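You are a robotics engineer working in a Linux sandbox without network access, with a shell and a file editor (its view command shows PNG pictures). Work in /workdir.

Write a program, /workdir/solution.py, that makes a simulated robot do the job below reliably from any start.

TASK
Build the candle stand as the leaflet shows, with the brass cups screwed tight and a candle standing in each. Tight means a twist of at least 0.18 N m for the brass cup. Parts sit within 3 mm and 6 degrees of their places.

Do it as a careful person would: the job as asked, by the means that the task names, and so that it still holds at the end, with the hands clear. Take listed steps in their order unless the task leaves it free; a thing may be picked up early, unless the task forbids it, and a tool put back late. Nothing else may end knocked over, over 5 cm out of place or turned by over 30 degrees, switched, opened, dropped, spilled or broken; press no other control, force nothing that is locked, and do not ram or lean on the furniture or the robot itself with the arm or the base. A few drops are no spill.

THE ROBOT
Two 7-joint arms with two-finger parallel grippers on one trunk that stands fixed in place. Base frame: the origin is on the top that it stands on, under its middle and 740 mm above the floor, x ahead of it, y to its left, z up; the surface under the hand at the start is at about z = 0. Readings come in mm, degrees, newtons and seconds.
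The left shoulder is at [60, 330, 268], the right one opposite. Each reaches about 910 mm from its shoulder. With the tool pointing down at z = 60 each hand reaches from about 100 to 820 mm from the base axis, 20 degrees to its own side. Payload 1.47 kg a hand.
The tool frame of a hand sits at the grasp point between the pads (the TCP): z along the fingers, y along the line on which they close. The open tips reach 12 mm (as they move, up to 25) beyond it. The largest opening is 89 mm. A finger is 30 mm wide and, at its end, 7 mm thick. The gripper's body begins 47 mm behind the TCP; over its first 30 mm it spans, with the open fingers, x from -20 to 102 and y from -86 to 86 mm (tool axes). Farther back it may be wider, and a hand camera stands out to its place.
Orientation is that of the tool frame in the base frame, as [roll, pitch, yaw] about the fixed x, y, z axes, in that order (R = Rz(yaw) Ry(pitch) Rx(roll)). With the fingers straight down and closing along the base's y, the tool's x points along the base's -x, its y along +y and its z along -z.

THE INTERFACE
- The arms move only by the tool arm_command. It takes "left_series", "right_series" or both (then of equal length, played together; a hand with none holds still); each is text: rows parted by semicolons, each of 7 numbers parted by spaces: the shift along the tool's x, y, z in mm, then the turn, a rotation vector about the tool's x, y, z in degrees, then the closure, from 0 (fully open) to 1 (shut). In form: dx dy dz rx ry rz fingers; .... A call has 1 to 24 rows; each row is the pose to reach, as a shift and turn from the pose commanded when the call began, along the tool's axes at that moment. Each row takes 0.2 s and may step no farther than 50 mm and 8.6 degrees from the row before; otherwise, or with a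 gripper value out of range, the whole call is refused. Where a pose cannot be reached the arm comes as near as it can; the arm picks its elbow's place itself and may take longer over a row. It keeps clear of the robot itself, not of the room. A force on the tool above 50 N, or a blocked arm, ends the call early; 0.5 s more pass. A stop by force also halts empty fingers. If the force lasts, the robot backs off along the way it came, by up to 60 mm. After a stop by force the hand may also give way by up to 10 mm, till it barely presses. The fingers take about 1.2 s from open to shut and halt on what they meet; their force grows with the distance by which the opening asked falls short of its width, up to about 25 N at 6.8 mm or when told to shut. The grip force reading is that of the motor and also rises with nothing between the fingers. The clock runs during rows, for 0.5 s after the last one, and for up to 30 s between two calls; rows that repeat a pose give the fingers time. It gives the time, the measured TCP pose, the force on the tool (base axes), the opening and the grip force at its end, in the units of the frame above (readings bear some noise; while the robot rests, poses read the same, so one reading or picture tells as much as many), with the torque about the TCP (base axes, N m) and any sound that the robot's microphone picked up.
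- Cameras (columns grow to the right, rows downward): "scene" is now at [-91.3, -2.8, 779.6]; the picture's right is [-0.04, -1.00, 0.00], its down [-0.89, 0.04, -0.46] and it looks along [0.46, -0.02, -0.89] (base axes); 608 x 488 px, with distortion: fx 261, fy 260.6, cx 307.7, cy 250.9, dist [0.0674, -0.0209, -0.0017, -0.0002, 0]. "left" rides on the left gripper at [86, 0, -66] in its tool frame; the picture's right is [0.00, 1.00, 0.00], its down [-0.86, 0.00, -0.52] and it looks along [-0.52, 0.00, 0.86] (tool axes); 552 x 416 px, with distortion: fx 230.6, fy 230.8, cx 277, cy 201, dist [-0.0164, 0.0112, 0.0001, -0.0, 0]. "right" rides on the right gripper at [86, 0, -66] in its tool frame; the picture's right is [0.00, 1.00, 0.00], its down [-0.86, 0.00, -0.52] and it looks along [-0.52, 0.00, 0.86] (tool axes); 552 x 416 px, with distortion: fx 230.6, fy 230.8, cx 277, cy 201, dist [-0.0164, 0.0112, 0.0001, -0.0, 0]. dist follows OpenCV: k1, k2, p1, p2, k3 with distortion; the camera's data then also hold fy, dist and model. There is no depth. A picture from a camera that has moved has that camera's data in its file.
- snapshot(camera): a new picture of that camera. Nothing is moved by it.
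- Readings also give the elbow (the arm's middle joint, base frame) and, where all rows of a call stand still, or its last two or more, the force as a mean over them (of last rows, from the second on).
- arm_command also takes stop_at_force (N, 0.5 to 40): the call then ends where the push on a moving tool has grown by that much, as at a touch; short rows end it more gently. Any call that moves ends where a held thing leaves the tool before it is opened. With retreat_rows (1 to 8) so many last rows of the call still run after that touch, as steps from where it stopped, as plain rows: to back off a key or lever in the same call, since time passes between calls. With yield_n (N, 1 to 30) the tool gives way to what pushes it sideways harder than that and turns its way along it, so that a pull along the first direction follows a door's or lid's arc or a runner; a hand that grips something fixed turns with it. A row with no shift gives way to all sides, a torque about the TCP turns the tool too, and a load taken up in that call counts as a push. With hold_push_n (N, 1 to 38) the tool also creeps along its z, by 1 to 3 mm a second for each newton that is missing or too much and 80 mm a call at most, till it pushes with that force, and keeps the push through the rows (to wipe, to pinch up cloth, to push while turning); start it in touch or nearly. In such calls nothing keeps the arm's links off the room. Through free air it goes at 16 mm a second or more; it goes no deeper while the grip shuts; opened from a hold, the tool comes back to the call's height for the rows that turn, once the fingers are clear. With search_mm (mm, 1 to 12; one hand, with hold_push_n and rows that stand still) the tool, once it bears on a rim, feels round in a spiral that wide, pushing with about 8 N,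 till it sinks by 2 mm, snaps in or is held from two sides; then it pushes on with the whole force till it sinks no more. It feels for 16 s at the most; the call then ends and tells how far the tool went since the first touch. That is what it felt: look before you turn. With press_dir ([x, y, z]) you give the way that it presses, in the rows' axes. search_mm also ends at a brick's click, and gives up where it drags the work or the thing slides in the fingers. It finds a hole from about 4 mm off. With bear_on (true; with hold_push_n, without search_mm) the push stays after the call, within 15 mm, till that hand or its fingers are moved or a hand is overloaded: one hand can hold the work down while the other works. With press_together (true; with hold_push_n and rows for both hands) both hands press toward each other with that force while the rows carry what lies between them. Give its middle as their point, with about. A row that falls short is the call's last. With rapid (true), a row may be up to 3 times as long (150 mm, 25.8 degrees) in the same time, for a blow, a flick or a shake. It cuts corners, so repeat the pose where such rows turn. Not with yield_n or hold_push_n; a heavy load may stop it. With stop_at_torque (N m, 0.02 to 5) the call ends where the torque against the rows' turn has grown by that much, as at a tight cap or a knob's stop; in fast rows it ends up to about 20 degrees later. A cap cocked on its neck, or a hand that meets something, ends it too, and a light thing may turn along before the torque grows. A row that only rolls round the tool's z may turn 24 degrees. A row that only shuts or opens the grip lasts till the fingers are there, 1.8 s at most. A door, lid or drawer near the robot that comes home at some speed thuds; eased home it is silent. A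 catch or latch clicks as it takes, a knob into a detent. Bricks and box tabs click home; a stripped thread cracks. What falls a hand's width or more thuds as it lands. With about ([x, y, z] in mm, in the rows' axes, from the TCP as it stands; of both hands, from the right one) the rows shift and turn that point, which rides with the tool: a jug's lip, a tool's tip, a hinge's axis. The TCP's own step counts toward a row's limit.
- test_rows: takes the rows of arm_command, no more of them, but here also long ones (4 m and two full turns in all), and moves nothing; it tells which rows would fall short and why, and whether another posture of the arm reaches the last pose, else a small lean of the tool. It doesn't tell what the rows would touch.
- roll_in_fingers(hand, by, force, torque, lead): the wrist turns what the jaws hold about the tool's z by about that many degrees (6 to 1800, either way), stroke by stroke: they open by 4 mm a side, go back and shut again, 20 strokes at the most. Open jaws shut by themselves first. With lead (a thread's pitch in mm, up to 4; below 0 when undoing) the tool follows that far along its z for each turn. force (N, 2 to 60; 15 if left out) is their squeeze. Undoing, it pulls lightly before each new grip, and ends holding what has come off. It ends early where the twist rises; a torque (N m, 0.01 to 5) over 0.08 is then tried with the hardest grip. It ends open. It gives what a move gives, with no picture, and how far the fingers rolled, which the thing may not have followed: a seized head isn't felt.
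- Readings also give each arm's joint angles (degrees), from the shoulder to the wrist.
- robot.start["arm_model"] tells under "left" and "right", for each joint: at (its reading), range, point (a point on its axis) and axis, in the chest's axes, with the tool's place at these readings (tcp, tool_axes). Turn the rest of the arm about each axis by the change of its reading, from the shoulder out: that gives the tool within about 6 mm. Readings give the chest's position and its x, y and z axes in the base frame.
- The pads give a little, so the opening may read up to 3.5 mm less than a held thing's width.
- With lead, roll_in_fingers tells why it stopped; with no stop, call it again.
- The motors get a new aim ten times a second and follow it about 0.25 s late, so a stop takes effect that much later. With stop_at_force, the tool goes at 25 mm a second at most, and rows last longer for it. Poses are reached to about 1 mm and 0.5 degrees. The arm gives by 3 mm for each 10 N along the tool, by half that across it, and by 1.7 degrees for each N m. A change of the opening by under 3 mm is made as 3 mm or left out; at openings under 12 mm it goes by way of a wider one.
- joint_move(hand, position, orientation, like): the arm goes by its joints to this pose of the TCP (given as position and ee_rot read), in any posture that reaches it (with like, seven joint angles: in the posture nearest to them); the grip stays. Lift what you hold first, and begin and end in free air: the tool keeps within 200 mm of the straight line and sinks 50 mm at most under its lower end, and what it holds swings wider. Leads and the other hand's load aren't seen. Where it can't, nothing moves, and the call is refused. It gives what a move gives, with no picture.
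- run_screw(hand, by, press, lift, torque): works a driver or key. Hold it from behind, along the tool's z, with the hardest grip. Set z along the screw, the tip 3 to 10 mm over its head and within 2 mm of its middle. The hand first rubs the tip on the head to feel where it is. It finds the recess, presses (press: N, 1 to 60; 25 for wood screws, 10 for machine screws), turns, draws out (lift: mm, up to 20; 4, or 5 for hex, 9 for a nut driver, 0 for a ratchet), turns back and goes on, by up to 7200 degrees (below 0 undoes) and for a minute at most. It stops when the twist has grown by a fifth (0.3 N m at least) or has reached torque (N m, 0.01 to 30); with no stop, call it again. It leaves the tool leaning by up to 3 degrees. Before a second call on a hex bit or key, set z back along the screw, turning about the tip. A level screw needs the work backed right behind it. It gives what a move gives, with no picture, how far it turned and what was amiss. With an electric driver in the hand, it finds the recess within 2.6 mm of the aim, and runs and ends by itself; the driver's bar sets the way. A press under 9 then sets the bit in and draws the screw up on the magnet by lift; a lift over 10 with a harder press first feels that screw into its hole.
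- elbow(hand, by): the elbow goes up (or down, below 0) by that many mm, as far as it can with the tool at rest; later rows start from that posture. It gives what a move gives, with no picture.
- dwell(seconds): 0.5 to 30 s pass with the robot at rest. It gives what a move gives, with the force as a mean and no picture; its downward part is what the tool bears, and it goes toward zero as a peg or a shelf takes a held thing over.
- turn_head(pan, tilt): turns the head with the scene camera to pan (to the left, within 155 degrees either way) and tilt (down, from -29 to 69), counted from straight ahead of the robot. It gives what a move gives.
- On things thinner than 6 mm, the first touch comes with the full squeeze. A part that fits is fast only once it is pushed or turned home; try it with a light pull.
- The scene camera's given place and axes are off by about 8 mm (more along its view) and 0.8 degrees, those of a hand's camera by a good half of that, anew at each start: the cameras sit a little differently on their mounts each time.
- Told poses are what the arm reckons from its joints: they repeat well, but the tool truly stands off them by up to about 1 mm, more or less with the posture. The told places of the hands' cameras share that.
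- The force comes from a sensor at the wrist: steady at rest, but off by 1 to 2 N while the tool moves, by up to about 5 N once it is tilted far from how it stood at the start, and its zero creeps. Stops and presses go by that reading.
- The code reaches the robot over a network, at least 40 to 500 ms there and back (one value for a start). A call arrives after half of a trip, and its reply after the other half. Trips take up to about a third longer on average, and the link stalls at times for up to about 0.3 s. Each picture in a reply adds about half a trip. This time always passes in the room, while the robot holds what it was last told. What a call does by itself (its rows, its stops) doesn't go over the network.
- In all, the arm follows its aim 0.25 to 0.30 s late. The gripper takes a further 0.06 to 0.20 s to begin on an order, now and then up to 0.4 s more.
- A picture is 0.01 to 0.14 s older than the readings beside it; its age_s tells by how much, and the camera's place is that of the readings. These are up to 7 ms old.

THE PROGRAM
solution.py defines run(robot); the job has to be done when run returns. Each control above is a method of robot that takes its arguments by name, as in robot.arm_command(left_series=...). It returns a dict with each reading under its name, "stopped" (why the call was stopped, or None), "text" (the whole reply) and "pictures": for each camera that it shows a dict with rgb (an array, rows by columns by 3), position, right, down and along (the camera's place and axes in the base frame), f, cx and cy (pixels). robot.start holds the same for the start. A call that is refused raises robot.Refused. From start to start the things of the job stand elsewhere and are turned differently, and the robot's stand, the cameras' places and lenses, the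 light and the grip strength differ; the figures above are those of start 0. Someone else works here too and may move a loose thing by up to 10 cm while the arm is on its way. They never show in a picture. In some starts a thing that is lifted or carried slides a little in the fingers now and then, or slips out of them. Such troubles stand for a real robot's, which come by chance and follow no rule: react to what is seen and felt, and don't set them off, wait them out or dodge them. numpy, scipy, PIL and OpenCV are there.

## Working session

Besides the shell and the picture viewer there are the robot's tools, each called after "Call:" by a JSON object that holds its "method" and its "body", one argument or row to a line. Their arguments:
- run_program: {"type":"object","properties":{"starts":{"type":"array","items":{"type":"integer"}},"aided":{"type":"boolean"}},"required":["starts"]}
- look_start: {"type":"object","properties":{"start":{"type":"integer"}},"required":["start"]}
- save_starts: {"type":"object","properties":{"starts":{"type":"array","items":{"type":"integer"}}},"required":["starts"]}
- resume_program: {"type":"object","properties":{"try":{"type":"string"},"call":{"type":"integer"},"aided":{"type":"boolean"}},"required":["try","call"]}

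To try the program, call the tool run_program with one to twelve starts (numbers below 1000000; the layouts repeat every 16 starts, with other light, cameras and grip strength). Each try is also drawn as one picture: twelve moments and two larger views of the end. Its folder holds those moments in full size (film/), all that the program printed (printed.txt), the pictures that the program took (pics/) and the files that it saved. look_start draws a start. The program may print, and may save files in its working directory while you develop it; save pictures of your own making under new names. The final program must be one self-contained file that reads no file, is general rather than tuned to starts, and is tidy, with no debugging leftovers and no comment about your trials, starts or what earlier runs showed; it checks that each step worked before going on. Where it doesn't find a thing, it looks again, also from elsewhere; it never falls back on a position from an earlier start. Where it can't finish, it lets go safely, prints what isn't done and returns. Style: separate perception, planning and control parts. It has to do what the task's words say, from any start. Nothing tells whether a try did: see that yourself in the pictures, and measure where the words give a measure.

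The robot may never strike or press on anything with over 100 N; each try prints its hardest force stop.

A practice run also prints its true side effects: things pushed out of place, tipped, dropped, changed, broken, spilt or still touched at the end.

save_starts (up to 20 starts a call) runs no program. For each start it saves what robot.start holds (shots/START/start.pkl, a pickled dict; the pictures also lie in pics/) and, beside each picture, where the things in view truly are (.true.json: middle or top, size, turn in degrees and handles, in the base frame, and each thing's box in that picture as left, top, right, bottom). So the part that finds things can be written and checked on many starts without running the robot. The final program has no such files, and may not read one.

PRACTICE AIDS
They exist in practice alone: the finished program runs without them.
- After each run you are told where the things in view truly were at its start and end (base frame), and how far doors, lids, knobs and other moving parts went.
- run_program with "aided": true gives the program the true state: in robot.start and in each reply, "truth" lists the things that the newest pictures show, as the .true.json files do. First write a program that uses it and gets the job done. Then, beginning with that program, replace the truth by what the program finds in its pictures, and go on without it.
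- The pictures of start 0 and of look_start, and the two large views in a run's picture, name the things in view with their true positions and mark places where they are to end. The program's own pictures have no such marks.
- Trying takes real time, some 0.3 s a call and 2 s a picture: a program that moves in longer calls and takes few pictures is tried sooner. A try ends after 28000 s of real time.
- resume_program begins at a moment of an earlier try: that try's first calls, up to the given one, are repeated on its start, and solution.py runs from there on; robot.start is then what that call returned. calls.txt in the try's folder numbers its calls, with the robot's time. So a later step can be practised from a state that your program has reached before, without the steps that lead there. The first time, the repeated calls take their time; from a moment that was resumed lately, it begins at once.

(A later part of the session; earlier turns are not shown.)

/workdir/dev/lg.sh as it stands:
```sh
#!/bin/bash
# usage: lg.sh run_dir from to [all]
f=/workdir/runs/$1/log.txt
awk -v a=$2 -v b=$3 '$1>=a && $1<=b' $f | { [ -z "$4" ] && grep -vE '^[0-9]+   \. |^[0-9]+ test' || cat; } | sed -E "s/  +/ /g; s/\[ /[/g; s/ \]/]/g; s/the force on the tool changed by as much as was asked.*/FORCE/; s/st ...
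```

```bash
cd /workdir; cat src/a_common.py; grep -n "def find_held" -A75 src/c_detect.py
```

```text
"""Builds the candle stand: beads threaded on three rods, brass cups screwed on, candles set in.

Perception fits models of the kit to the pictures of the hand cameras. Planning chooses grasps and free ways for
the arms. Control makes the moves. The job runs them part by part in the leaflet's order, checks each step, and
looks again when one did not work.

Lengths are in mm and angles in degrees, in the robot's base frame unless said otherwise.
"""
import copy
import itertools
from dataclasses import dataclass, field, replace

import cv2
import numpy as np
from scipy.optimize import least_squares
from scipy.sparse.csgraph import dijkstra
from scipy.spatial.distance import cdist
from scipy.spatial.transform import Rotation

# ======================================================================================
# Geometry
# ======================================================================================

X, Y, Z = np.eye(3)


def unit(v):
    return v / max(np.linalg.norm(v), 1e-9)


def turn(vector):
    """Rotation matrix of a rotation vector."""
    return cv2.Rodrigues(np.radians(np.asarray(vector, float)))[0]


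def turn_vector(matrix):
    return Rotation.from_matrix(matrix).as_rotvec(degrees=True)


def angle_between(a, b):
    return float(np.degrees(np.arccos(np.clip(unit(a) @ unit(b), -1, 1))))


def swing(a, b):
    """The shortest rotation that takes direction a to direction b."""
    normal = np.cross(a, b)
    if np.linalg.norm(normal) < 1e-6:
        normal = np.cross(a, X if abs(a[0]) < 0.9 else Y)
    return turn(unit(normal) * angle_between(a, b))


def nearest_rotation(matrix):
    u, _, vt = np.linalg.svd(np.asarray(matrix, float))
    return u @ vt


class Pose:
    """A frame: its origin p and its axes, the columns of R."""

    def __init__(self, p=(0, 0, 0), R=np.eye(3)):
        self.p = np.array(p, float)
        self.R = R

    def __matmul__(self, other):
        return Pose(self.apply(other.p), self.R @ other.R)

    def apply(self, points):
        return np.asarray(points, float) @ self.R.T + self.p

    def local(self, points):
        return (np.asarray(points, float) - self.p) @ self.R

    def inverse(self):
        return Pose(-self.p @ self.R, self.R.T)

    def shifted(self, by):
        return Pose(self.p + by, self.R)

    def nudged(self, step):
        """Shifted by step[:3] and turned about its own origin by step[3:]."""
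        return Pose(self.p + step[:3], turn(step[3:]) @ self.R)

    @property
    def axis(self):
        return self.R[:, 2]

    @property
    def tilt(self):
        return angle_between(self.axis, Z)


def lathe(*profile):
    """Points on a turned body with this (radius, height) profile."""
    a = np.linspace(0, 2 * np.pi, 40, endpoint=False)
    return np.vstack([np.c_[r * np.cos(a), r * np.sin(a), np.full(len(a), z)] for r, z in profile])


def block(xs, ys, zs):
    return np.array(list(itertools.product(xs, ys, zs)), float)


# ======================================================================================
# The kit
# ======================================================================================

@dataclass
class Shape:
    """A body made of convex pieces; a part lies about its middle, with its bore along z."""
    paint: str
    pieces: list            # point clouds
    height: float = 0.0
    radius: float = 0.0
    bore: tuple = None      # radius and height of the dark opening on top
    two_way: bool = False   # either end may be up

    def __post_init__(self):
        self.cloud = np.vstack(self.pieces)

    def moved(self, by):
        return Shape(self.paint, [piece + by for piece in self.pieces])


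SHAPES = {
    'knob': Shape('pine', [lathe((11, -17), (17.3, -13.5), (18.2, -8.5), (16.5, -3.5), (10, 1)),
                           lathe((10, 1), (8.7, 6.5)), lathe((8.7, 6.5), (11.7, 12.5), (11.6, 15.3), (8.5, 17))],
                  34, 18, (4.6, 15.6)),
    'ball': Shape('grey', [lathe((7, -18), (15.2, -13), (18.9, -6.5), (20, 0), (18.9, 6.5), (15.2, 13), (7, 18))],
                  36, 20, (4.55, 17.1), True),
    'disc': Shape('grey', [lathe((17, -10), (23.2, -5.2), (24, 0), (23.2, 5.2), (17, 10))], 20, 24, (4.55, 9.1), True),
    'cup': Shape('brass', [lathe((8.7, -18), (8.7, -8)), lathe((12, -8), (19.8, -4.7), (19.8, -3.7)),
                           lathe((13.4, -5), (13.4, 15), (14.5, 16.6))], 36, 20, (12.25, 16.6)),
    'candle': Shape('red', [lathe((10, -55), (10.5, -54), (10.5, 38), (8.1, 50), (2.3, 55.5))], 110, 10.5),
}
BEADS = ('knob', 'ball', 'disc')
BOARD_TOP = 9.0
RACK_HALF, RACK_TOP, RACK_DEPTH = np.array([89.0, 23.0]), 29.0, 16.0
CUP_DEPTH = 20.0
THREAD_PITCH = 1.25

# The stand's frame lies in the middle of the base's top face, with x along the row of rods.
BASE_HALF, BASE_HEIGHT = np.array([150.0, 42.5]), 28.0
ROD_SPOTS = (-100.0, 0.0, 100.0)
ROD_LENGTHS = (79.0, 119.0, 79.0)
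BASE = Shape('dark', [np.vstack([block((-147.5, 147.5), (-40, 40), (0, -28)),
                                 block((-150, 150), (-40, 40), (-2.5, -25.5)),
                                 block((-147.5, 147.5), (-42.5, 42.5), (-2.5, -25.5))])])


def rod_feet(stand):
    return stand.apply(np.outer(ROD_SPOTS, X))


@dataclass(frozen=True)
class Seat:
    """A part's place on the stand: its rod, and how high its lower end stands over the base."""
    kind: str
    rod: int
    foot: float

    @property
    def head(self):
        return self.foot + SHAPES[self.kind].height

    @property
    def middle(self):
        return np.array([ROD_SPOTS[self.rod], 0.0, (self.foot + self.head) / 2])

    @property
    def entry(self):
        """How far above this place the part first meets its rod, or a candle its cup."""
        return CUP_DEPTH if self.kind == 'candle' else ROD_LENGTHS[self.rod] - self.foot

    @property
    def started(self):
        """How far the part must sink from there before it is sure not to stand on an edge."""
        return 9.0 if self.kind == 'candle' else 3.5

    @property
    def tolerance(self):
        """How near to this place's height a picture must show the part; a candle cannot stick half way."""
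        return 7.0 if self.kind == 'candle' else 4.0

    def __str__(self):
        return f"{self.kind} on the {'middle' if self.rod == 1 else 'outer'} rod"


def leaflet_seats():
    """The places of all parts, in the leaflet's order; within a step the outer rods come first."""
    steps = [('knob', 0), ('knob', 2), ('knob', 1), ('ball', 0), ('ball', 2), ('disc', 1), ('ball', 1), ('disc', 1),
             ('cup', 0), ('cup', 2), ('cup', 1), ('candle', 0), ('candle', 2), ('candle', 1)]
    seats, tops = [], [0.0, 0.0, 0.0]
    for kind, rod in steps:
        seats.append(Seat(kind, rod, tops[rod] - CUP_DEPTH * (kind == 'candle')))
        tops[rod] = seats[-1].head
    return seats
332:def find_held(view, tool, kind, expected):
333-    """How a part lies in the fingers, given how it should lie (both in tool axes); and how well that fits.
334-
335-    One picture tells little of the distance, and of a candle's nothing. So the part is taken to be at the expected
336-    height unless the picture is explained clearly better by its having slid between the pads.
337-    """
338-    view, shape, start = view.unshaded(), SHAPES[kind], tool @ expected
339-    (x, y, _), still = tool.R.T, np.zeros(3)
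340-
341-    def fitted(guess, doubtful_way, along, across, lean):
342-        way = unit(doubtful_way - y * (doubtful_way @ y))
343-        freedom = np.array([[*way * along, *still], [*np.cross(way, y) * across, *still], [*y * 0.3, *still],
344-                            [*still, *y * lean], [*still, *x * (2 if kind == 'ball' else 0.5)]]).T
345-        return fit_part([view], kind, guess, freedom, start)
346-
347-    def merit(found):
348-        pose, quality = found
349-        return quality - 0.012 * np.linalg.norm(pose.p - start.p) - 0.003 * angle_between(pose.axis, start.axis)
350-
351-    best = fitted(start, Z, 0.15, 2, 3)
352-    if merit(best) < 0.88:
353-        slides = [slide for slide in block(range(-12, 13, 3), (0,), range(-12, 13, 3)) if np.linalg.norm(slide) < 13]
354-        guesses = [Pose(start.p + tool.R @ slide, turn(y * lean) @ start.R)
355-                   for slide in slides for lean in ((0,) if kind == 'ball' else (0, -10, 10, -22, 22, -40, 40))]
356-        guesses.sort(key=lambda guess: -merit((guess, best_shift(view, shape, guess, 3.0)[1])))
357-        sight, depth = start.p - view.camera.p, 0.3 if kind == 'candle' else 3
358-        slid = max((fitted(guess, sight, depth, 3, 10) for guess in guesses[:6]), key=merit)
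359-        best = slid if merit(slid) > merit(best) + 0.03 else best
360-    return tool.inverse() @ best[0], best[1]
361-
362-
363-def rod_shape(rod, foot):
364-    length = ROD_LENGTHS[rod]
365-    return Shape('steel', [lathe((3.9, foot), (3.9, length - 2), (2.3, length)) + X * ROD_SPOTS[rod]])
366-
367-
368-def base_target(view, pose):
369-    """The base's outline, less its glossy sides where they mirror the board toward this camera."""
370-    eye, half = pose.local(view.camera.p), BASE_HALF
371-    mirrors = []
372-    for k in (0, 1):
373-        if -5 < abs(eye[k]) - half[k] < 0.55 * eye[2]:
374-            spans = [(-half[0], half[0]), (-half[1], half[1])]
375-            spans[k] = np.sign(eye[k]) * (half[k] + np.array([-4, 4]))
376-            mirrors.append(pose.apply(block(*spans, (0, -BASE_HEIGHT))))
377-    return view.without(mirrors), BASE
378-
379-
380-def rough_base(views):
381-    """The frame of the stand, roughly, from the dark patch that its base makes."""
382-    height = BOARD_TOP + BASE_HEIGHT
383-    cover, seen = fused_top_view(views, ['dark'], height)
384-    dark = cv2.morphologyEx((cover > 0.45 * seen + 0.1).astype(np.uint8), cv2.MORPH_OPEN, np.ones((3, 3)))
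385-    patch = largest_patch(cv2.morphologyEx(dark, cv2.MORPH_CLOSE, np.ones((9, 9))))
386-    if len(patch) < 500:
387-        return None
388-    return fit([(view, BASE) for view in views], rectangle(patch, height)[0], leeway(20, 2, 0.5, 8),
389-               reaches=(12, 9, 6, 4))[0]
```

```bash
cd /workdir; cat src/f_control.py; grep -n "def touched" -A16 src/*.py; cat dev/r.py; cat dev/ed.py
```

```text
# ======================================================================================
# Control
# ======================================================================================

class Setback(Exception):
    """A step did not work out, so the job has to look again."""

    def __init__(self, reason, survey=False):
        super().__init__(reason)
        self.survey = survey


class Refusal(Setback):
    """The robot would not make a move."""


class Link:
    """The robot and its latest readings."""

    def __init__(self, robot):
        self.robot, self.readings = robot, robot.start

    def call(self, control, **arguments):
        """Runs a control; returns why it was stopped, or None."""
        try:
            self.readings = getattr(self.robot, control)(**arguments)
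        except self.robot.Refused as refusal:
            raise Refusal(f'a move was refused ({refusal})') from refusal
        log_call(self, control, arguments)  #DEV
        return self.readings['stopped']


class Hand:
    """The moves of one hand. Its aim is the pose last commanded, from which the rows of a call count."""

    def __init__(self, link, side):
        self.link, self.side = link, side
        self.aim, self.closure = self.pose, 0.0

    def reading(self, name):
        return np.array(self.link.readings[f'{self.side}_{name}'], float)

    @property
    def pose(self):
        facing = Rotation.from_euler('xyz', self.reading('ee_rot'), degrees=True)
        return Pose(self.reading('position'), facing.as_matrix())

    @property
    def posture(self):
        return self.reading('joint angles')

    @property
    def opening(self):
        return float(self.reading('width'))

    def snapshot(self):
        reply = self.link.robot.snapshot(camera=self.side)
        log_shot(self, reply)  #DEV
        return Shot(reply['pictures'][self.side], self.pose, self.opening)

    def row_to(self, goal):
        return np.r_[self.aim.local(goal.p), turn_vector(self.aim.R.T @ goal.R)]

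    def series(self, rows):
        text = '; '.join(' '.join(f'{value:.3f}' for value in (*row, self.closure)) for row in rows)
        return {f'{self.side}_series': text}

    def run(self, rows, **options):
        """Plays some rows; returns why they were stopped, or None."""
        stopped = self.link.call('arm_command', **self.series(rows), **options)
        self.aim = self.aim @ Pose().nudged(rows[-1])
        if stopped or 'yield_n' in options or np.linalg.norm(self.aim.p - self.pose.p) > 8:
            self.aim = self.pose
        return stopped

    def can_reach(self, poses):
        reply = self.link.robot.test_rows(**self.series([self.row_to(pose) for pose in poses]))
        log('test', reply['text'][:200])  #DEV
        return f'{self.side} hand would fall short' not in reply

    def glide(self, goal, step=28.0, **options):
        """Goes straight toward a goal; returns why it was stopped, or None."""
        whole = self.row_to(goal)
        count = int(max(np.linalg.norm(whole[:3]) / step, np.linalg.norm(whole[3:]) / 7)) + 1
        for left in range(count, 0, -24):
            row = self.row_to(goal) / left
            stopped = self.run([row * k for k in range(1, min(left, 24) + 1)], **options)
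            if stopped:
                return stopped
        return None

    def move(self, goal, **options):
        """Goes straight to a goal that nothing should keep it from."""
        stopped = self.glide(goal, **options)
        if stopped or np.linalg.norm(self.pose.p - goal.p) > 4:
            raise Setback(f'the {self.side} hand did not get through ({stopped})')

    def swing(self, pose, posture):
        """Goes to a pose by the joints."""
        angles = Rotation.from_matrix(pose.R).as_euler('xyz', degrees=True)
        stopped = self.link.call('joint_move', hand=self.side, position=pose.p.tolist(), orientation=angles.tolist(),
                                 like=posture.tolist())
        self.aim = pose
        if stopped or np.linalg.norm(self.pose.p - pose.p) > 6:
            self.aim = self.pose
            raise Setback(f'the {self.side} arm did not get through ({stopped})')

    def open_to(self, opening):
        self.closure = float(np.clip(1 - opening / FULL_OPENING, 0, 1))
        self.run([np.zeros(6)])

    def shut(self):
        self.open_to(0.0)

    def stir(self, down, radius, rows):
        """Presses lightly down while the tool spirals out and back, so that a hole near by can take the part."""
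        across, steps = swing(Z, -down), np.arange(1, rows + 1)
        reach = radius * np.minimum(1, steps / 3) * (steps < rows)
        shifts = np.c_[reach * np.cos(steps * np.pi / 4), reach * np.sin(steps * np.pi / 4), 0 * steps] @ across.T
        self.run(np.c_[shifts @ self.aim.R, np.zeros((rows, 3))], hold_push_n=3, yield_n=2,
                 press_dir=(down @ self.aim.R).tolist())

    def roll(self, angle, sink, **options):
        """Rolls about the tool's z and goes along it; returns how far it rolled and why it was stopped, or None."""
        before, count = self.aim, int(np.ceil(max(1, abs(angle) / STROKE_STEP, min(abs(angle) / 8, abs(sink) * 4))))
        stopped = self.run(np.outer(np.arange(1, count + 1) / count, (0, 0, sink, 0, 0, angle)), **options)
        if stopped:
            angle = np.sign(angle) * ((np.sign(angle) * turn_vector(before.R.T @ self.aim.R)[2] + 30) % 360 - 30)
        return angle, stopped

    def twist(self):
        """The torque with which the hand turns something about the tool's z."""
        return -float(self.reading('torque') @ self.aim.axis)
src/e_plan.py:424:def touched(grip, up, by):
src/e_plan.py-425-    """A grip, moved along the hand camera's line of sight, for a touch has shown the part that much higher."""
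src/e_plan.py-426-    sight = grip.p - HAND_CAMERA
src/e_plan.py-427-    return grip.shifted(by * (sight / (sight @ up) if angle_between(sight, -up) < 60 else up))
src/e_plan.py-428-
src/e_plan.py-429-
src/e_plan.py-430-def pitch_of(grip):
src/e_plan.py-431-    return angle_between(grip.axis, -Z)
src/e_plan.py-432-
src/e_plan.py-433-
src/e_plan.py-434-def is_steep(grip):
src/e_plan.py-435-    """Whether the hand can hold a part upright with this grip."""
src/e_plan.py-436-    return pitch_of(grip) <= MOST_TOOL_LEAN + 5
src/e_plan.py-437-
src/e_plan.py-438-
src/e_plan.py-439-def can_seat(kind, grip):
src/e_plan.py-440-    """Whether a part can go to its seat with this grip; a cup must lie on the tool's axis to be screwed."""
# replay helpers
import sys; sys.path.insert(0,'/workdir/dev')
from data import *
def log(*a):
    if VERB: print(*a)
VERB=True
exec(source('abcde'))
def load_run(r):
    D=pickle.load(open(f'/workdir/runs/{r}/shots.pkl','rb')); D['run']=r
    D['cam']={}
    for s,(m,t) in D['cams'].items():
        c=Camera(); c.mount,c.tint,c.slack=m,t,1.5; D['cam'][s]=c
    fs=sorted(glob.glob(f'/workdir/runs/{r}/pics/*.png'),key=lambda f:int(f.split('/')[-1].split('_')[0]))
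    fs=[f for f in fs if not f.split('/')[-1].startswith('000')]
    for s,f in zip(D['shots'],fs): s['file']=f
    D['by']={s['n']:s for s in D['shots']}
    return D
def shot_of(D,s):
    pic=dict(s['pic']); pic['rgb']=cv2.imread(s['file'])[:,:,::-1].copy()
    return Shot(pic,Pose(*s['tool']),s['w'])
def view_of(D,s):
    if isinstance(s,int): s=D['by'][s]
    return D['cam'][s['side']].develop(shot_of(D,s))
def world_of(D,s):
    if isinstance(s,int): s=D['by'][s]
    w=World(); w.board=Board(Pose(*D['board'][:2]),D['board'][2]); w.room=Room(*D['room']); w.rack=D['rack'] and Pose(*D['rack'])
    w.stand=s['stand'] and Pose(*s['stand']); w.seated=[w.seats[k] for k in s['seated']]
    w.loose=[Sighting(k,Pose(p,R),0.9) for k,p,R in s['loose']]
    return w
def zoom(v,items,at,half=None,S=400,txt='',gain=1.4):
    c=v.project(at); half=half or 34*v.scale(at); s=S/2/half
    M=np.array([[-s,0,S/2+s*c[0]],[0,-s,S/2+s*c[1]]])
    src=np.clip(v.rgb[:,:,::-1]*gain,0,255).astype(np.uint8); src[v.blind>0,0]=np.minimum(src[v.blind>0,0],200)+50
    im=cv2.warpAffine(src,M,(S,S),flags=cv2.INTER_CUBIC)
    for k,(sh,pose) in enumerate(items):
        P,N,B=contour(v,sh,pose)
        for p in v.project(P): cv2.circle(im,tuple((M@np.r_[p,1]).round().astype(int)),1,[(255,0,255),(0,255,0),(0,255,255)][k%3],-1)
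    cv2.putText(im,txt,(3,12),0,0.42,(0,255,255))
    return im
def grid(ims,cols,out='/workdir/dev/v.png'):
    ims=list(ims)
    while len(ims)%cols: ims.append(np.zeros_like(ims[0]))
    cv2.imwrite(out,np.vstack([np.hstack(ims[k:k+cols]) for k in range(0,len(ims),cols)]))
def held_truth(s):
    tool=Pose(*s['tool']); c=[t for t in s['truth'] if KIND.get(t[0])==s['load'][0] and np.linalg.norm(tool.p-t[1])<70]
    return c and (tool.local(c[0][1]),c[0][3])
import re
def sub(f,a,b):
    f='/workdir/src/'+{'a':'a_common.py','b':'b_vision.py','c':'c_detect.py','d':'d_world.py','e':'e_plan.py','f':'f_control.py','g':'g_job.py'}.get(f,f)
    s=open(f).read(); assert s.count(a)==1,(f,s.count(a),a); open(f,'w').write(s.replace(a,b))
def redef(f,name,new):
    """replace a top-level def/class or a method (name like '    def foo') up to the next def of the same or lower indent"""
    f='/workdir/src/'+{'a':'a_common.py','b':'b_vision.py','c':'c_detect.py','d':'d_world.py','e':'e_plan.py','f':'f_control.py','g':'g_job.py'}[f]
    L=open(f).read().split('\n'); ind=len(name)-len(name.lstrip())
    i,=[k for k,l in enumerate(L) if l.startswith(name+'(') or l.startswith(name+':')]
    j=i+1
    while j<len(L) and (not L[j].strip() or len(L[j])-len(L[j].lstrip())>ind): j+=1
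    while not L[j-1].strip(): j-=1
    L[i:j]=new.strip('\n').split('\n') if new else []
    if not new:
        while i<len(L) and not L[i].strip(): del L[i]
    open(f,'w').write('\n'.join(L))
```

```bash
cd /workdir; cat dev/lv.sh; grep -nE "FETCH cup|held cup|caught|engage|SETBACK|off " runs/019_start79/printed.txt | sed -n 1,200p | awk '/FETCH cup/{f=1} f' | cut -c1-220 | head -120
```

```text
#!/bin/bash
# compact log view
W=${W:-220} /workdir/dev/lg.sh "$@" | sed -E 's/base\[[^]]*\] y[-0-9]* T0//' | grep -vE "^[0-9]+ pic [0-9]+ [lr] *$|track|rod-check|stroke"
```

```bash
cd /workdir; ls runs | tr '\n' ' '; ls dev | tr '\n' ' '; grep -n "def fit_part" -A30 src/c_detect.py; grep -n "^def fit(" -A50 src/b_vision.py src/c_detect.py
```

```text
002_start0 003_start0 004_start0 005_start0 005_start14 005_start7 006_start0 006_start1 006_start11 006_start12 006_start13 006_start15 006_start2 006_start3 006_start5 006_start7 006_start8 006_start9 007_start0 007_start1 007_start4 008_start0 008_start4 009_start0 009_start11 009_start4 009_start8 010_start0 010_start1 010_start2 010_start3 010_start4 010_start5 010_start6 010_start7 011_start10 011_start11 011_start12 011_start2 011_start5 011_start7 011_start8 011_start9 012_start0 012_start13 012_start14 012_start15 012_start3 012_start9 013_start17 013_start18 013_start20 013_start21 013_start22 013_start23 013_start24 013_start26 013_start27 013_start28 013_start29 013_start41 014_start18 014_start21 014_start23 014_start28 014_start29 014_start32 014_start33 014_start35 014_start38 014_start43 014_start46 014_start47 015_start18 015_start21 015_start35 015_start43 016_start21 016_start43 016_start48 016_start49 016_start50 016_start51 016_start52 016_start54 016_start55 016_start56 016_start58 016_start60 017_start64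 017_start65 017_start66 017_start67 017_start68 017_start69 017_start70 017_start71 017_start72 017_start73 017_start74 017_start75 018_start76 018_start77 018_start78 018_start79 018_start80 018_start81 018_start82 018_start83 018_start84 018_start85 018_start86 018_start87 019_start78 019_start79 019_start87 ba0.py build.py c1.py c2.py c3.py c4.py c5.py c5.sh c6.py c7.py c7.sh data.py ed.py eng.py f1.py f2.py f3.py f4.py f5.py f6.py f7.py fh1.py fh2.py final_018.py g1.py h1.py h2.py h3.py h4.py h5.py h6.py h7.py h8.py he.pkl hook.py k1.py k2.py k3.py kin0.py lg.sh lib0.py lib1.py lv.sh m1.py mont.py n1.py n1_0.pkl n1_1.pkl o1.py ov0.py ov1.py p1.py p2.py p3.py p4.py q1.py r.py s1.py s2.py s3.py s4.py s5.py s6.py scene_a.png scene_b.png scene_c.png scene_d.png solution_007.py t1.py t2.py t3.py t4.py t5.py truth.py v.png v2.png x1.py x2.py x_drop.py x_self.py 222:def fit_part(views, kind, start, freedom, prior=None):
223-    """Fits a part and rates the fit. A ball's outline tells little of its axis, so that is taken from its bore."""
224-    shape, prior = SHAPES[kind], prior or start
225-    if kind == 'ball' and freedom[3:].any():
226-        shifts, outline = freedom * np.repeat([[1], [0]], 3, axis=0), Shape(shape.paint, shape.pieces)
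227-        start, shown = facing_bore(views, fit([(view, outline) for view in views], start, shifts, prior)[0])
228-        freedom, prior = freedom if shown else shifts, Pose(prior.p, start.R)
229-    return rated_fit([(view, shape) for view in views], start, freedom, prior)
230-
231-
232-def appraise(views, kind, start, freedom, prior=None):
233-    pose, quality = fit_part(views, kind, start, freedom, prior)
234-    axis = -pose.axis if SHAPES[kind].two_way and pose.axis[2] < 0 else pose.axis
235-    return Sighting(kind, Pose(pose.p, swing(Z, axis)), quality)
236-
237-
238-def distinct(sightings):
239-    """The best of each group of sightings that share a place."""
240-    kept = []
241-    for s in sorted(sightings, key=lambda s: -s.quality):
242-        if all(np.linalg.norm(s.pose.p - other.pose.p) > 25 for other in kept):
243-            kept.append(s)
244-    return kept
245-
246-
247-def centred(view, shape, pose, reach):
248-    """A pose moved over the ground, by up to about reach mm, to where the contour fits best; and how well."""
249-    shift, votes = best_shift(view, shape, pose, max(3.0, reach * view.scale(pose.p)))
250-    return Pose(view.at_height(view.project(pose.p) + shift, pose.p[2]), pose.R), votes
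251-
252-
src/b_vision.py:158:def fit(targets, start, freedom, prior=None, reaches=(4, 3, 2, 1.5, 1.5)):
src/b_vision.py-159-    """Lays the contours of a rigid body on the edges in some views.
src/b_vision.py-160-
src/b_vision.py-161-    Each target is a view and a shape in the body's frame. The columns of freedom (6 x n) are the shifts
src/b_vision.py-162-    and turns by which the body may plausibly differ from the prior pose.
src/b_vision.py-163-    Returns the pose and the share of the contours that lies on edges.
src/b_vision.py-164-    """
src/b_vision.py-165-    pose, prior, support = start, prior or start, 0.0
src/b_vision.py-166-    for reach in reaches:
src/b_vision.py-167-        rows, misses, weights = [], [], []
src/b_vision.py-168-        for view, shape in targets:
src/b_vision.py-169-            points, normals, dark = contour(view, shape, pose)
src/b_vision.py-170-            if len(points) < 6:
src/b_vision.py-171-                continue
src/b_vision.py-172-            miss, weight = edge_offsets(view, shape.paint, points, normals, dark, reach)
src/b_vision.py-173-            local = view.camera.local(points)
src/b_vision.py-174-            gain = normals * view.focal / local[:, 2:]
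src/b_vision.py-175-            push = np.c_[gain, -(gain * local[:, :2]).sum(1) / local[:, 2]] @ view.camera.R.T
src/b_vision.py-176-            rows.append(np.c_[push, np.radians(np.cross(points - pose.p, push))] @ freedom)
src/b_vision.py-177-            misses.append(miss)
src/b_vision.py-178-            weights.append(weight)
src/b_vision.py-179-        if not rows:
src/b_vision.py-180-            return pose, 0.0
src/b_vision.py-181-        rows, misses, weights = np.vstack(rows), np.concatenate(misses), np.concatenate(weights)
src/b_vision.py-182-        away = np.linalg.lstsq(freedom, np.r_[pose.p - prior.p, turn_vector(pose.R @ prior.R.T)], rcond=None)[0]
src/b_vision.py-183-        step = np.zeros(len(away))
src/b_vision.py-184-        for _ in range(4):
src/b_vision.py-185-            w = weights / (1 + ((misses - rows @ step) / (0.35 * reach)) ** 2)
src/b_vision.py-186-            step = np.linalg.solve(rows.T * w @ rows + np.eye(len(step)), rows.T * w @ misses - away)
src/b_vision.py-187-        pose = pose.nudged(freedom @ step)
src/b_vision.py-188-        support = float(np.mean(weights / (1 + ((misses - rows @ step) / 1.1) ** 4)))
src/b_vision.py-189-    return pose, support
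src/b_vision.py-190-
src/b_vision.py-191-
src/b_vision.py-192-def leeway(shift, rise, lean, spin=0.0):
src/b_vision.py-193-    """Plausible departures along and about the base axes."""
src/b_vision.py-194-    amounts = np.array([shift, shift, rise, lean, lean, spin], float)
src/b_vision.py-195-    return np.diag(amounts)[:, amounts > 0]
src/b_vision.py-196-
src/b_vision.py-197-
src/b_vision.py-198-def finger_tip(opening):
src/b_vision.py-199-    """How far the finger tips reach beyond the TCP."""
src/b_vision.py-200-    return 25 - 55 * (1 - np.sqrt(1 - (opening / 110 - 0.148) ** 2))
src/b_vision.py-201-
src/b_vision.py-202-
src/b_vision.py-203-def hand_clouds(opening, slack):
src/b_vision.py-204-    """The parts of a hand that its own camera sees, in tool axes, each grown by slack."""
src/b_vision.py-205-    tip, inner = finger_tip(opening), opening / 2 - slack
src/b_vision.py-206-    wide, narrow = (-15 - slack, 15 + slack), (-12 - slack, 12 + slack)
src/b_vision.py-207-    clouds = [block((-25, 24 + slack), (-56, 56), (-60, -45 + slack))]
src/b_vision.py-208-    for side in (-1, 1):
```

```bash
cd /workdir; cat dev/lg.sh; ls runs/019_start79; cat dev/eng.py; W=200 dev/lv.sh 019_start79 0 9999 | awk '/FETCH cup/{f=1} f' | grep -E "FETCH|held|caught|engage|SETBACK|off |SEATED" | head -130
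```

```text
#!/bin/bash
# usage: lg.sh run_dir from to [all]
f=/workdir/runs/$1/log.txt
awk -v a=$2 -v b=$3 '$1>=a && $1<=b' $f | { [ -z "$4" ] && grep -vE '^[0-9]+   \. |^[0-9]+ test' || cat; } | sed -E "s/  +/ /g; s/\[ /[/g; s/ \]/]/g; s/the force on the tool changed by as much as was asked.*/FORCE/; s/stopped in row/row/; s/ \((left|right) hand\)//; s/'//g; s/stop_at_//; s/the commanded pose.*//" | cut -c1-${W:-210}
calls.txt
film
film.png
log.txt
pics
printed.txt
shots.pkl
solution.py
import sys,glob,re,collections,numpy as np
st=collections.defaultdict(list)
for f in sorted(g for a in sys.argv[1:] for g in glob.glob('/workdir/runs/%s_start*/log.txt'%a)):
    kind=None; c=0; tries=0
    for l in open(f):
        w=l.split()
        if len(w)<2: continue
        if w[1]=='FETCH': kind=w[2]; c=0; tries=0
        if w[1]=='caught': c+=1
        if w[1]=='engage':
            st[kind].append((c, float(w[2])>=3.5)); c=0
for k,v in st.items():
    n=collections.Counter(('%d'%c if ok else 'fail') for c,ok in v); print(k,len(v),dict(n))
336 FETCH cup [443.4 -54.3 26.7] tilt 0 right cost 0.6 lean 0 pitch 0 [0. 0. 22.6] 
352 held cup [1.2 -0.3 21.8] [2. -0.3 -2.3] pitch 0.1/0.3 q 0.94 at [316.6 -122.4 208.4] w 28.1 28.1
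354 held cup [0.8 -0.8 21.7] [-0.4 -0.5 -0.] pitch 0.3/0.4 q 0.98 at [316.2 -123.8 159.8] w 28.1 28.1
358 caught at 3.4
361 caught at 3.4
364 engage 3.3
365 SETBACK the right hand did not get through (None)
366 held cup [1.3 -0.6 21.7] [-2.7 0.3 3.3] pitch 0.4/0.3 q 0.97 at [316.9 -126. 199.8] w 28.1 28.1
386 FETCH cup [446.6 -81.9 27.] tilt 0 right cost 0.5 lean 0 pitch 0 [0. 0. 22.6] 
401 held cup [0.7 -0.6 21.7] [1.4 -0.6 -2.1] pitch 0.0/0.3 q 0.98 at [316.7 -122.9 209.1] w 28.1 28.1
403 held cup [0.6 -0.8 21.7] [-0. -0.3 -0.] pitch 0.3/0.2 q 0.98 at [316. -125.3 159.6] w 28.1 28.1
407 caught at 3.4
410 caught at 3.4
413 engage 3.2
415 held cup [1.1 -0.7 21.4] [-2.6 0.1 2.9] pitch 0.2/0.3 q 0.99 at [315.2 -129.4 153.6] w 28.1 28.1
418 caught at -2.5
421 caught at -2.2
425 engage 2.8
426 SETBACK the right hand did not get through (None)
427 held cup [1. -0.7 21.3] [-2.8 -0. 2.7] pitch 0.3/0.3 q 0.96 at [315.6 -130.3 200.3] w 28.1 28.1
445 FETCH cup [446.1 -81.6 27.] tilt 0 right cost 0.5 lean 0 pitch 0 [0. 0. 22.6] 
460 held cup [1.3 -0.5 21.7] [1.5 -0.5 -2.] pitch 0.1/0.3 q 0.95 at [315.1 -126.7 208.2] w 28.1 28.1
462 held cup [0.8 -0.4 21.7] [-0.5 0. -0.1] pitch 0.3/0.4 q 0.98 at [315.3 -131.3 159.3] w 28.1 28.1
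466 caught at -1.8
469 caught at 3.3
472 engage 3.4
473 SETBACK the right hand did not get through (None)
474 held cup [1.3 -0.5 21.4] [-2.9 -0.1 3.2] pitch 0.4/0.4 q 0.98 at [314.3 -133.2 200.9] w 27.6 28.1
494 FETCH cup [446.5 -82.2 27.] tilt 0 right cost 0.5 lean 0 pitch 0 [0. 0. 22.6] 
508 held cup [0.4 -0.8 22.] [1. -0.8 -1.5] pitch 0.3/0.4 q 0.93 at [315.9 -130.7 208.4] w 28.1 28.1
511 held cup [0.2 -0.9 21.9] [-0.2 -0.1 -0.1] pitch 0.4/0.4 q 0.99 at [313.4 -133.4 159.3] w 28.1 28.1
515 engage 3.6
515 held cup [0.1 -0.8 21.8] [-0.1 0. -0.] pitch 0.4/0.6 q 1.00 at [312.6 -133.6 130.5] w 27.6 28.1
515 off [0.1 0.2]
569 SEATED cup on the outer rod 0.4
570 FETCH cup [396.2 13.5 27.] tilt 0 right cost 0.8 lean 0 pitch 0 [0. 0. 22.6] 
586 held cup [2.1 -0.3 21.6] [2.2 -0.3 -1.8] pitch 0.0/0.2 q 0.87 at [314.9 68.6 208.4] w 28.8 28.8
588 held cup [2.2 -0.3 21.6] [0.1 0. -0.] pitch 0.2/0.2 q 0.88 at [313.7 66.9 158.] w 28.8 28.8
593 caught at 3.1
596 caught at 3.1
600 engage 3.2
601 SETBACK the right hand did not get through (None)
602 SETBACK the right hand did not get through (None)
602 held cup [2.4 -0.7 21.3] [-2.8 -0.5 2.9] pitch 0.2/0.6 q 0.88 at [313.5 65.5 200.6] w 28.8 28.8
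622 FETCH cup [486.4 -81.6 27.] tilt 0 right cost 0.3 lean 0 pitch 0 [0. 0. 22.6] 
636 held cup [-0.5 -0.1 23.5] [0. -0.1 -0.1] pitch 0.2/1.0 q 0.84 at [313.4 66.3 207.2] w 28.8 28.8
638 held cup [1.5 -0.6 21.5] [2. -0.5 -2.] pitch 1.0/0.6 q 0.87 at [312.6 68.9 161.2] w 28.8 28.8
643 caught at 3.0
646 caught at 3.0
650 engage 3.2
651 SETBACK the right hand did not get through (None)
652 SETBACK the right hand did not get through (None)
652 held cup [0.9 -0.6 21.9] [-3.7 -0. 3.6] pitch 0.6/0.5 q 0.86 at [311.6 65.3 200.1] w 28.8 28.8
671 FETCH cup [485.8 -82.2 27.] tilt 0 right cost 0.3 lean 0 pitch 0 [0. 0. 22.6] 
686 held cup [1.3 -0.3 21.7] [1.7 -0.3 -1.7] pitch 0.1/0.1 q 0.84 at [311.6 68.9 208.] w 28.8 28.8
688 held cup [1.7 -0.6 21.7] [0.4 -0.3 -0.] pitch 0.1/0.3 q 0.82 at [310. 67.1 159.1] w 28.8 28.8
693 caught at 3.4
696 caught at 3.4
700 engage 3.1
700 SETBACK the right hand did not get through (None)
702 SETBACK the right hand did not get through (None)
702 held cup [2.4 -0.5 21.6] [-2.2 0. 3.] pitch 0.3/0.7 q 0.88 at [308.6 66. 200.] w 28.8 28.8
721 FETCH cup [486. -62.1 27.] tilt 0 right cost 0.3 lean 0 pitch 0 [0. 0. 22.6] 
737 held cup [1.2 -0.5 21.6] [1.7 -0.5 -2.] pitch 0.2/0.3 q 0.84 at [310.9 68.3 208.6] w 28.8 28.8
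740 held cup [1.9 -0.5 21.6] [0.7 -0. -0.] pitch 0.3/0.5 q 0.84 at [307.8 67. 159.1] w 28.8 28.8
745 caught at 3.1
748 caught at 3.2
751 engage 3.3
752 SETBACK the right hand did not get through (None)
753 SETBACK the right hand did not get through (None)
753 held cup [2. -0.6 21.3] [-3.1 -0.1 3.] pitch 0.5/0.9 q 0.85 at [306.7 66.2 200.9] w 28.8 28.8
772 FETCH cup [466.1 -82.2 27.] tilt 0 right cost 0.3 lean 0 pitch 0 [0. 0. 22.6] 
788 held cup [1.6 -0.4 21.6] [2.4 -0.4 -2.1] pitch 0.0/0.3 q 0.84 at [308.6 69.1 208.6] w 28.3 28.3
790 held cup [2.3 -0.5 21.6] [0.7 -0. -0.] pitch 0.3/0.6 q 0.84 at [305.1 67.1 159.4] w 28.3 28.3
796 caught at 1.9
799 caught at 3.0
802 engage 3.0
804 held cup [3. -0.5 20.5] [-2.1 -0. 2.] pitch 0.6/1.8 q 0.85 at [303.8 63.5 153.6] w 28.3 28.3
804 SETBACK the cup has turned in the fingers
806 held cup [3.3 -0.6 20.6] [0.3 -0.1 0.1] pitch 1.8/1.9 q 0.81 at [303.6 64.1 201.7] w 28.3 28.3
826 FETCH cup [486.2 -62. 27.] tilt 0 right cost 0.4 lean 0 pitch 0 [0. 0. 22.6] 
841 held cup [1.2 -0.5 21.8] [1.5 -0.5 -1.9] pitch 0.0/0.3 q 0.84 at [304. 67.2 208.4] w 28.3 28.3
844 held cup [-0. -0.8 21.8] [-1.2 -0.3 0.] pitch 0.3/0.6 q 0.79 at [302.4 65.2 158.4] w 28.3 28.3
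849 engage 3.6
849 held cup [1. -0.7 21.8] [1. 0.1 -0.] pitch 0.6/0.5 q 0.89 at [303. 66.7 130.4] w 28.3 28.3
849 off [0.5 0.6]
898 SEATED cup on the outer rod 0.3
900 FETCH cup [495. 51.1 26.9] tilt 0 right cost 0.7 lean 0 pitch 0 [0. 0. 22.6] 
914 held cup [1.6 -0.6 22.] [1.7 -0.6 -1.9] pitch 0.0/0.5 q 0.95 at [307. -33.6 221.1] w 28.3 28.3
916 held cup [1.1 -0.8 22.] [-0.5 -0.2 -0.] pitch 0.5/0.7 q 0.96 at [306.6 -33.6 199.4] w 28.3 28.3
920 caught at -1.3
922 engage 3.5
922 held cup [0.7 -0.8 22.1] [-0.4 -0.1 0.1] pitch 0.7/1.1 q 0.87 at [306.7 -33.3 170.4] w 28.3 28.3
922 off [-0.6 0.]
975 SEATED cup on the middle rod 0.6
976 FETCH candle [508. -372.5 67.7] tilt 0 right cost 0.7 lean 0 pitch 0 [0. 0. 35.9] 
998 held candle [-0.5 -0.4 36.2] [-0.7 -0.4 0.] pitch 0.1/0.1 q 0.88 at [308.2 -134.6 282.3] w 21.6 21.6
999 held candle [-0.6 -0.8 36.3] [-0.1 -0.4 0.] pitch 0.1/0.5 q 0.94 at [310.3 -133.6 222.7] w 21.6 21.6
1004 engage 10.8
1004 held candle [-0.8 -0.6 36.2] [-0.2 0.2 -0.] pitch 0.5/0.6 q 0.84 at [309.9 -134.1 187.2] w 21.6 21.6
1004 off [-0.2 -0.4]
1009 SEATED candle on the outer rod -1.3
1009 FETCH candle [507.6 -252.3 67.8] tilt 0 right cost 0.7 lean 0 pitch 0 [0. 0. 35.9] 
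1029 held candle [-1.9 -0.2 35.8] [-1.7 -0.2 -0.] pitch 0.0/0.8 q 0.91 at [300.8 64.9 332.2] w 21.6 21.6
1030 held candle [-1. -0.4 35.8] [0.9 -0.2 0.] pitch 0.8/0.7 q 0.83 at [302.8 65.8 223.] w 21.6 21.6
1036 engage 11.5
1036 held candle [-2.4 -0.7 35.8] [-1.3 -0.3 0.] pitch 0.7/1.2 q 0.74 at [300.9 64.2 186.5] w 21.6 21.6
1036 off [-0.6 0.9]
1041 SEATED candle on the outer rod -0.7
1041 FETCH candle [507.9 -312.4 67.8] tilt 0 right cost 0.4 lean 0 pitch 0 [0. 0. 35.9] 
1060 held candle [-0.2 -0.2 36.] [-0.2 -0.2 0.] pitch 0.0/0.4 q 0.97 at [304.6 -34.4 332.6] w 21.6 21.6
1062 held candle [-0.6 -0.5 36.] [-0.4 -0.3 0.] pitch 0.4/0.7 q 0.96 at [305.5 -34.1 263.5] w 21.6 21.6
1067 engage 10.9
1067 held candle [-0.5 -0.5 36.] [0.2 -0. -0.] pitch 0.7/0.3 q 0.87 at [306. -34.1 227.1] w 21.6 21.6
1067 off [0.3 -0.3]
1072 SEATED candle on the middle rod -1.3
```

```bash
cd /workdir; cat dev/fh1.py; echo ------; cat dev/fh2.py; echo -----; cat dev/hook.py
```

```text
def find_held(view, tool, kind, expected):
    view, shape, start = view.unshaded(), SHAPES[kind], tool @ expected
    (x, y, z), still = tool.R.T, np.zeros(3)
    level = unit(np.cross(y, Z))
    down = np.cross(y, level)

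    def fitted(guess, aside, slide, lean):
        freedom = np.array([[*level * aside, *still], [*down * slide, *still], [*y * 0.3, *still],
                            [*still, *y * lean], [*still, *x * (2 if kind == 'ball' else 0.5)]]).T
        return fit_part([view], kind, guess, freedom, start)

    def merit(found):
        pose, quality = found
        return quality - 0.012 * np.linalg.norm(pose.p - start.p) - 0.003 * angle_between(pose.axis, start.axis)

    near = fitted(start, 2, 0.15, 3)
    if merit(near) < 0.88:
        shifts = [shift for shift in block(range(-12, 13, 3), (0,), range(-12, 13, 3)) @ tool.R.T if np.linalg.norm(shift) < 13]
        guesses = [Pose(start.p + shift, turn(y * lean) @ start.R)
                   for shift in shifts for lean in ((0,) if kind == 'ball' else (0, -10, 10, -22, 22, -40, 40))]
        guesses.sort(key=lambda guess: -merit((guess, best_shift(view, shape, guess, 3.0)[1])))
        far = max((fitted(guess, FREE, FREE, 10) for guess in guesses[:6]), key=merit)
        near = far if merit(far) > merit(near) + 0.03 else near
    return tool.inverse() @ near[0], near[1]
FREE=3
------
def find_held(view, tool, kind, expected):
    """How a part lies in the fingers, given how it should lie (both in tool axes); and how well that fits.

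    One picture tells little of the distance, so the part is taken to be at the expected height unless the picture
    is explained clearly better by its having slid between the pads.
    """
    view, shape, start = view.unshaded(), SHAPES[kind], tool @ expected
    (x, y, _), still = tool.R.T, np.zeros(3)
    level = unit(np.cross(y, Z))

    def fitted(guess, aside, rise, lean):
        freedom = np.array([[*level * aside, *still], [*np.cross(level, y) * rise, *still], [*y * 0.3, *still],
                            [*still, *y * lean], [*still, *x * (2 if kind == 'ball' else 0.5)]]).T
        return fit_part([view], kind, guess, freedom, start)

    def merit(found):
        pose, quality = found
        return quality - 0.012 * np.linalg.norm(pose.p - start.p) - 0.003 * angle_between(pose.axis, start.axis)

    best = fitted(start, 0.6, 0.1, 1)
    if merit(best) < 0.88:
        slides = [slide for slide in block(range(-12, 13, 3), (0,), range(-12, 13, 3)) if np.linalg.norm(slide) < 13]
        guesses = [Pose(start.p + tool.R @ slide, turn(y * lean) @ start.R)
                   for slide in slides for lean in ((0,) if kind == 'ball' else (0, -10, 10, -22, 22, -40, 40))]
        guesses.sort(key=lambda guess: -merit((guess, best_shift(view, shape, guess, 3.0)[1])))
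        slid = max((fitted(guess, 0.6, 0.6, 1.5) for guess in guesses[:6]), key=merit)
        best = slid if merit(slid) > merit(best) + 0.03 else best
    return tool.inverse() @ best[0], best[1]


-----


import time as _time, pickle as _pickle, traceback as _tb
np.set_printoptions(precision=1, suppress=True, linewidth=250)
_L = dict(f=None, job=None, n=2, t0=_time.time(), shots=[], calls=0, sb=[])
def log(*a):
    if _L['f'] is None: _L['f'] = open('log.txt', 'w', buffering=1)
    t = _L['job'].link.readings['clock'] if _L['job'] else 0
    if a[0] == 'SETBACK': _L['sb'].append('%.0f %s' % (t, str(a[1])[:60]))
    print('%.0f' % t, *a, file=_L['f'])
def log_call(link, control, args):
    _L['calls'] += 1
    r = link.readings; side = args.get('hand') or [k for k in args if k.endswith('_series')][0].split('_')[0]
    extra = [l[:170] for l in r['text'].split('\n') if not l.startswith(('left_', 'right_', 'clock', 'chest', 'head', 'left joints', 'right joints', 'truth'))]
    opts = {k: v for k, v in args.items() if k not in ('hand', 'position', 'orientation', 'like', 'press_dir') and not k.endswith('_series')}
    log('  .', _L['calls'], control[:5], side[0], r[side + '_position'], 'w', r[side + '_width'], 'F', r[side + '_ft_force'], 'q', np.round(r[side + '_joint angles']).astype(int), opts or '', *extra)
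def log_shot(hand, reply):
    _L['n'] += 1; _L['calls'] += 1
    job = _L['job']; ld = job.load
    truth = [(t['name'], t['centre'], t['yaw'], t['tilt']) for t in reply.get('truth', [])]
    pic = {k: v for k, v in reply['pictures'][hand.side].items() if k != 'rgb'}
    w = job.world
    _L['shots'].append(dict(n=_L['n'], side=hand.side, pic=pic, tool=(hand.pose.p, hand.pose.R), w=hand.opening, truth=truth,
        load=ld and (ld.kind, ld.grip.p, ld.grip.R), stand=w.stand and (w.stand.p, w.stand.R), seated=[w.seats.index(s) for s in w.seated],
        loose=[(s.kind, s.pose.p, s.pose.R) for s in w.loose], clock=job.link.readings['clock'], rider=w.rider))
    near = [t for t in truth if np.linalg.norm(np.array(t[1][:2]) - hand.pose.p[:2]) < 40 or t[0].endswith('base')]
    log('  pic', _L['n'], hand.side[0], *['%s%s y%.0f T%s' % (t[0].split()[-1], [int(v) for v in t[1]], t[2], t[3]) for t in near])
    _dump()
def _dump():
    job = _L['job']; w = job.world
    _pickle.dump(dict(shots=_L['shots'], cams={s: (c.mount, c.tint) for s, c in job.cameras.items()},
        board=w.board and (w.board.pose.p, w.board.pose.R, w.board.half), room=w.room and (w.room.far, w.room.right, w.room.left, w.room.leaflet), rack=w.rack and (w.rack.p, w.rack.R)), open('shots.pkl', 'wb'))
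def log_world(w):
    log('WORLD stand', w.stand.p, 'tilt %.1f' % w.stand.tilt, 'missing', w.missing(), *['%s%s T%.0f q%.2f' % (s.kind, s.pose.p.round().astype(int), s.pose.tilt, s.quality) for s in w.loose])
def log_begin(job):
    _L['job'] = job
def log_end(job):
    _dump()
    print('t %.0f wall %.0f cpu %.0f' % (job.link.readings['clock'], _time.time() - _L['t0'], _time.process_time()), *_L['sb'][:16], sep='|')
class _Abort(Exception): pass
_log0, _run0 = log, run
def log(*a):
    _log0(*a)
    if _L['job'] and (len(_L['sb']) > _L.get('most', 12) or _L['job'].link.readings['clock'] > _L.get('until', 1400) or sum('tight' in s for s in _L['sb']) > 1): raise _Abort()
def run(robot):
    try: _run0(robot)
    except _Abort:
        print('ABORTED'); log_end(_L['job'])
```

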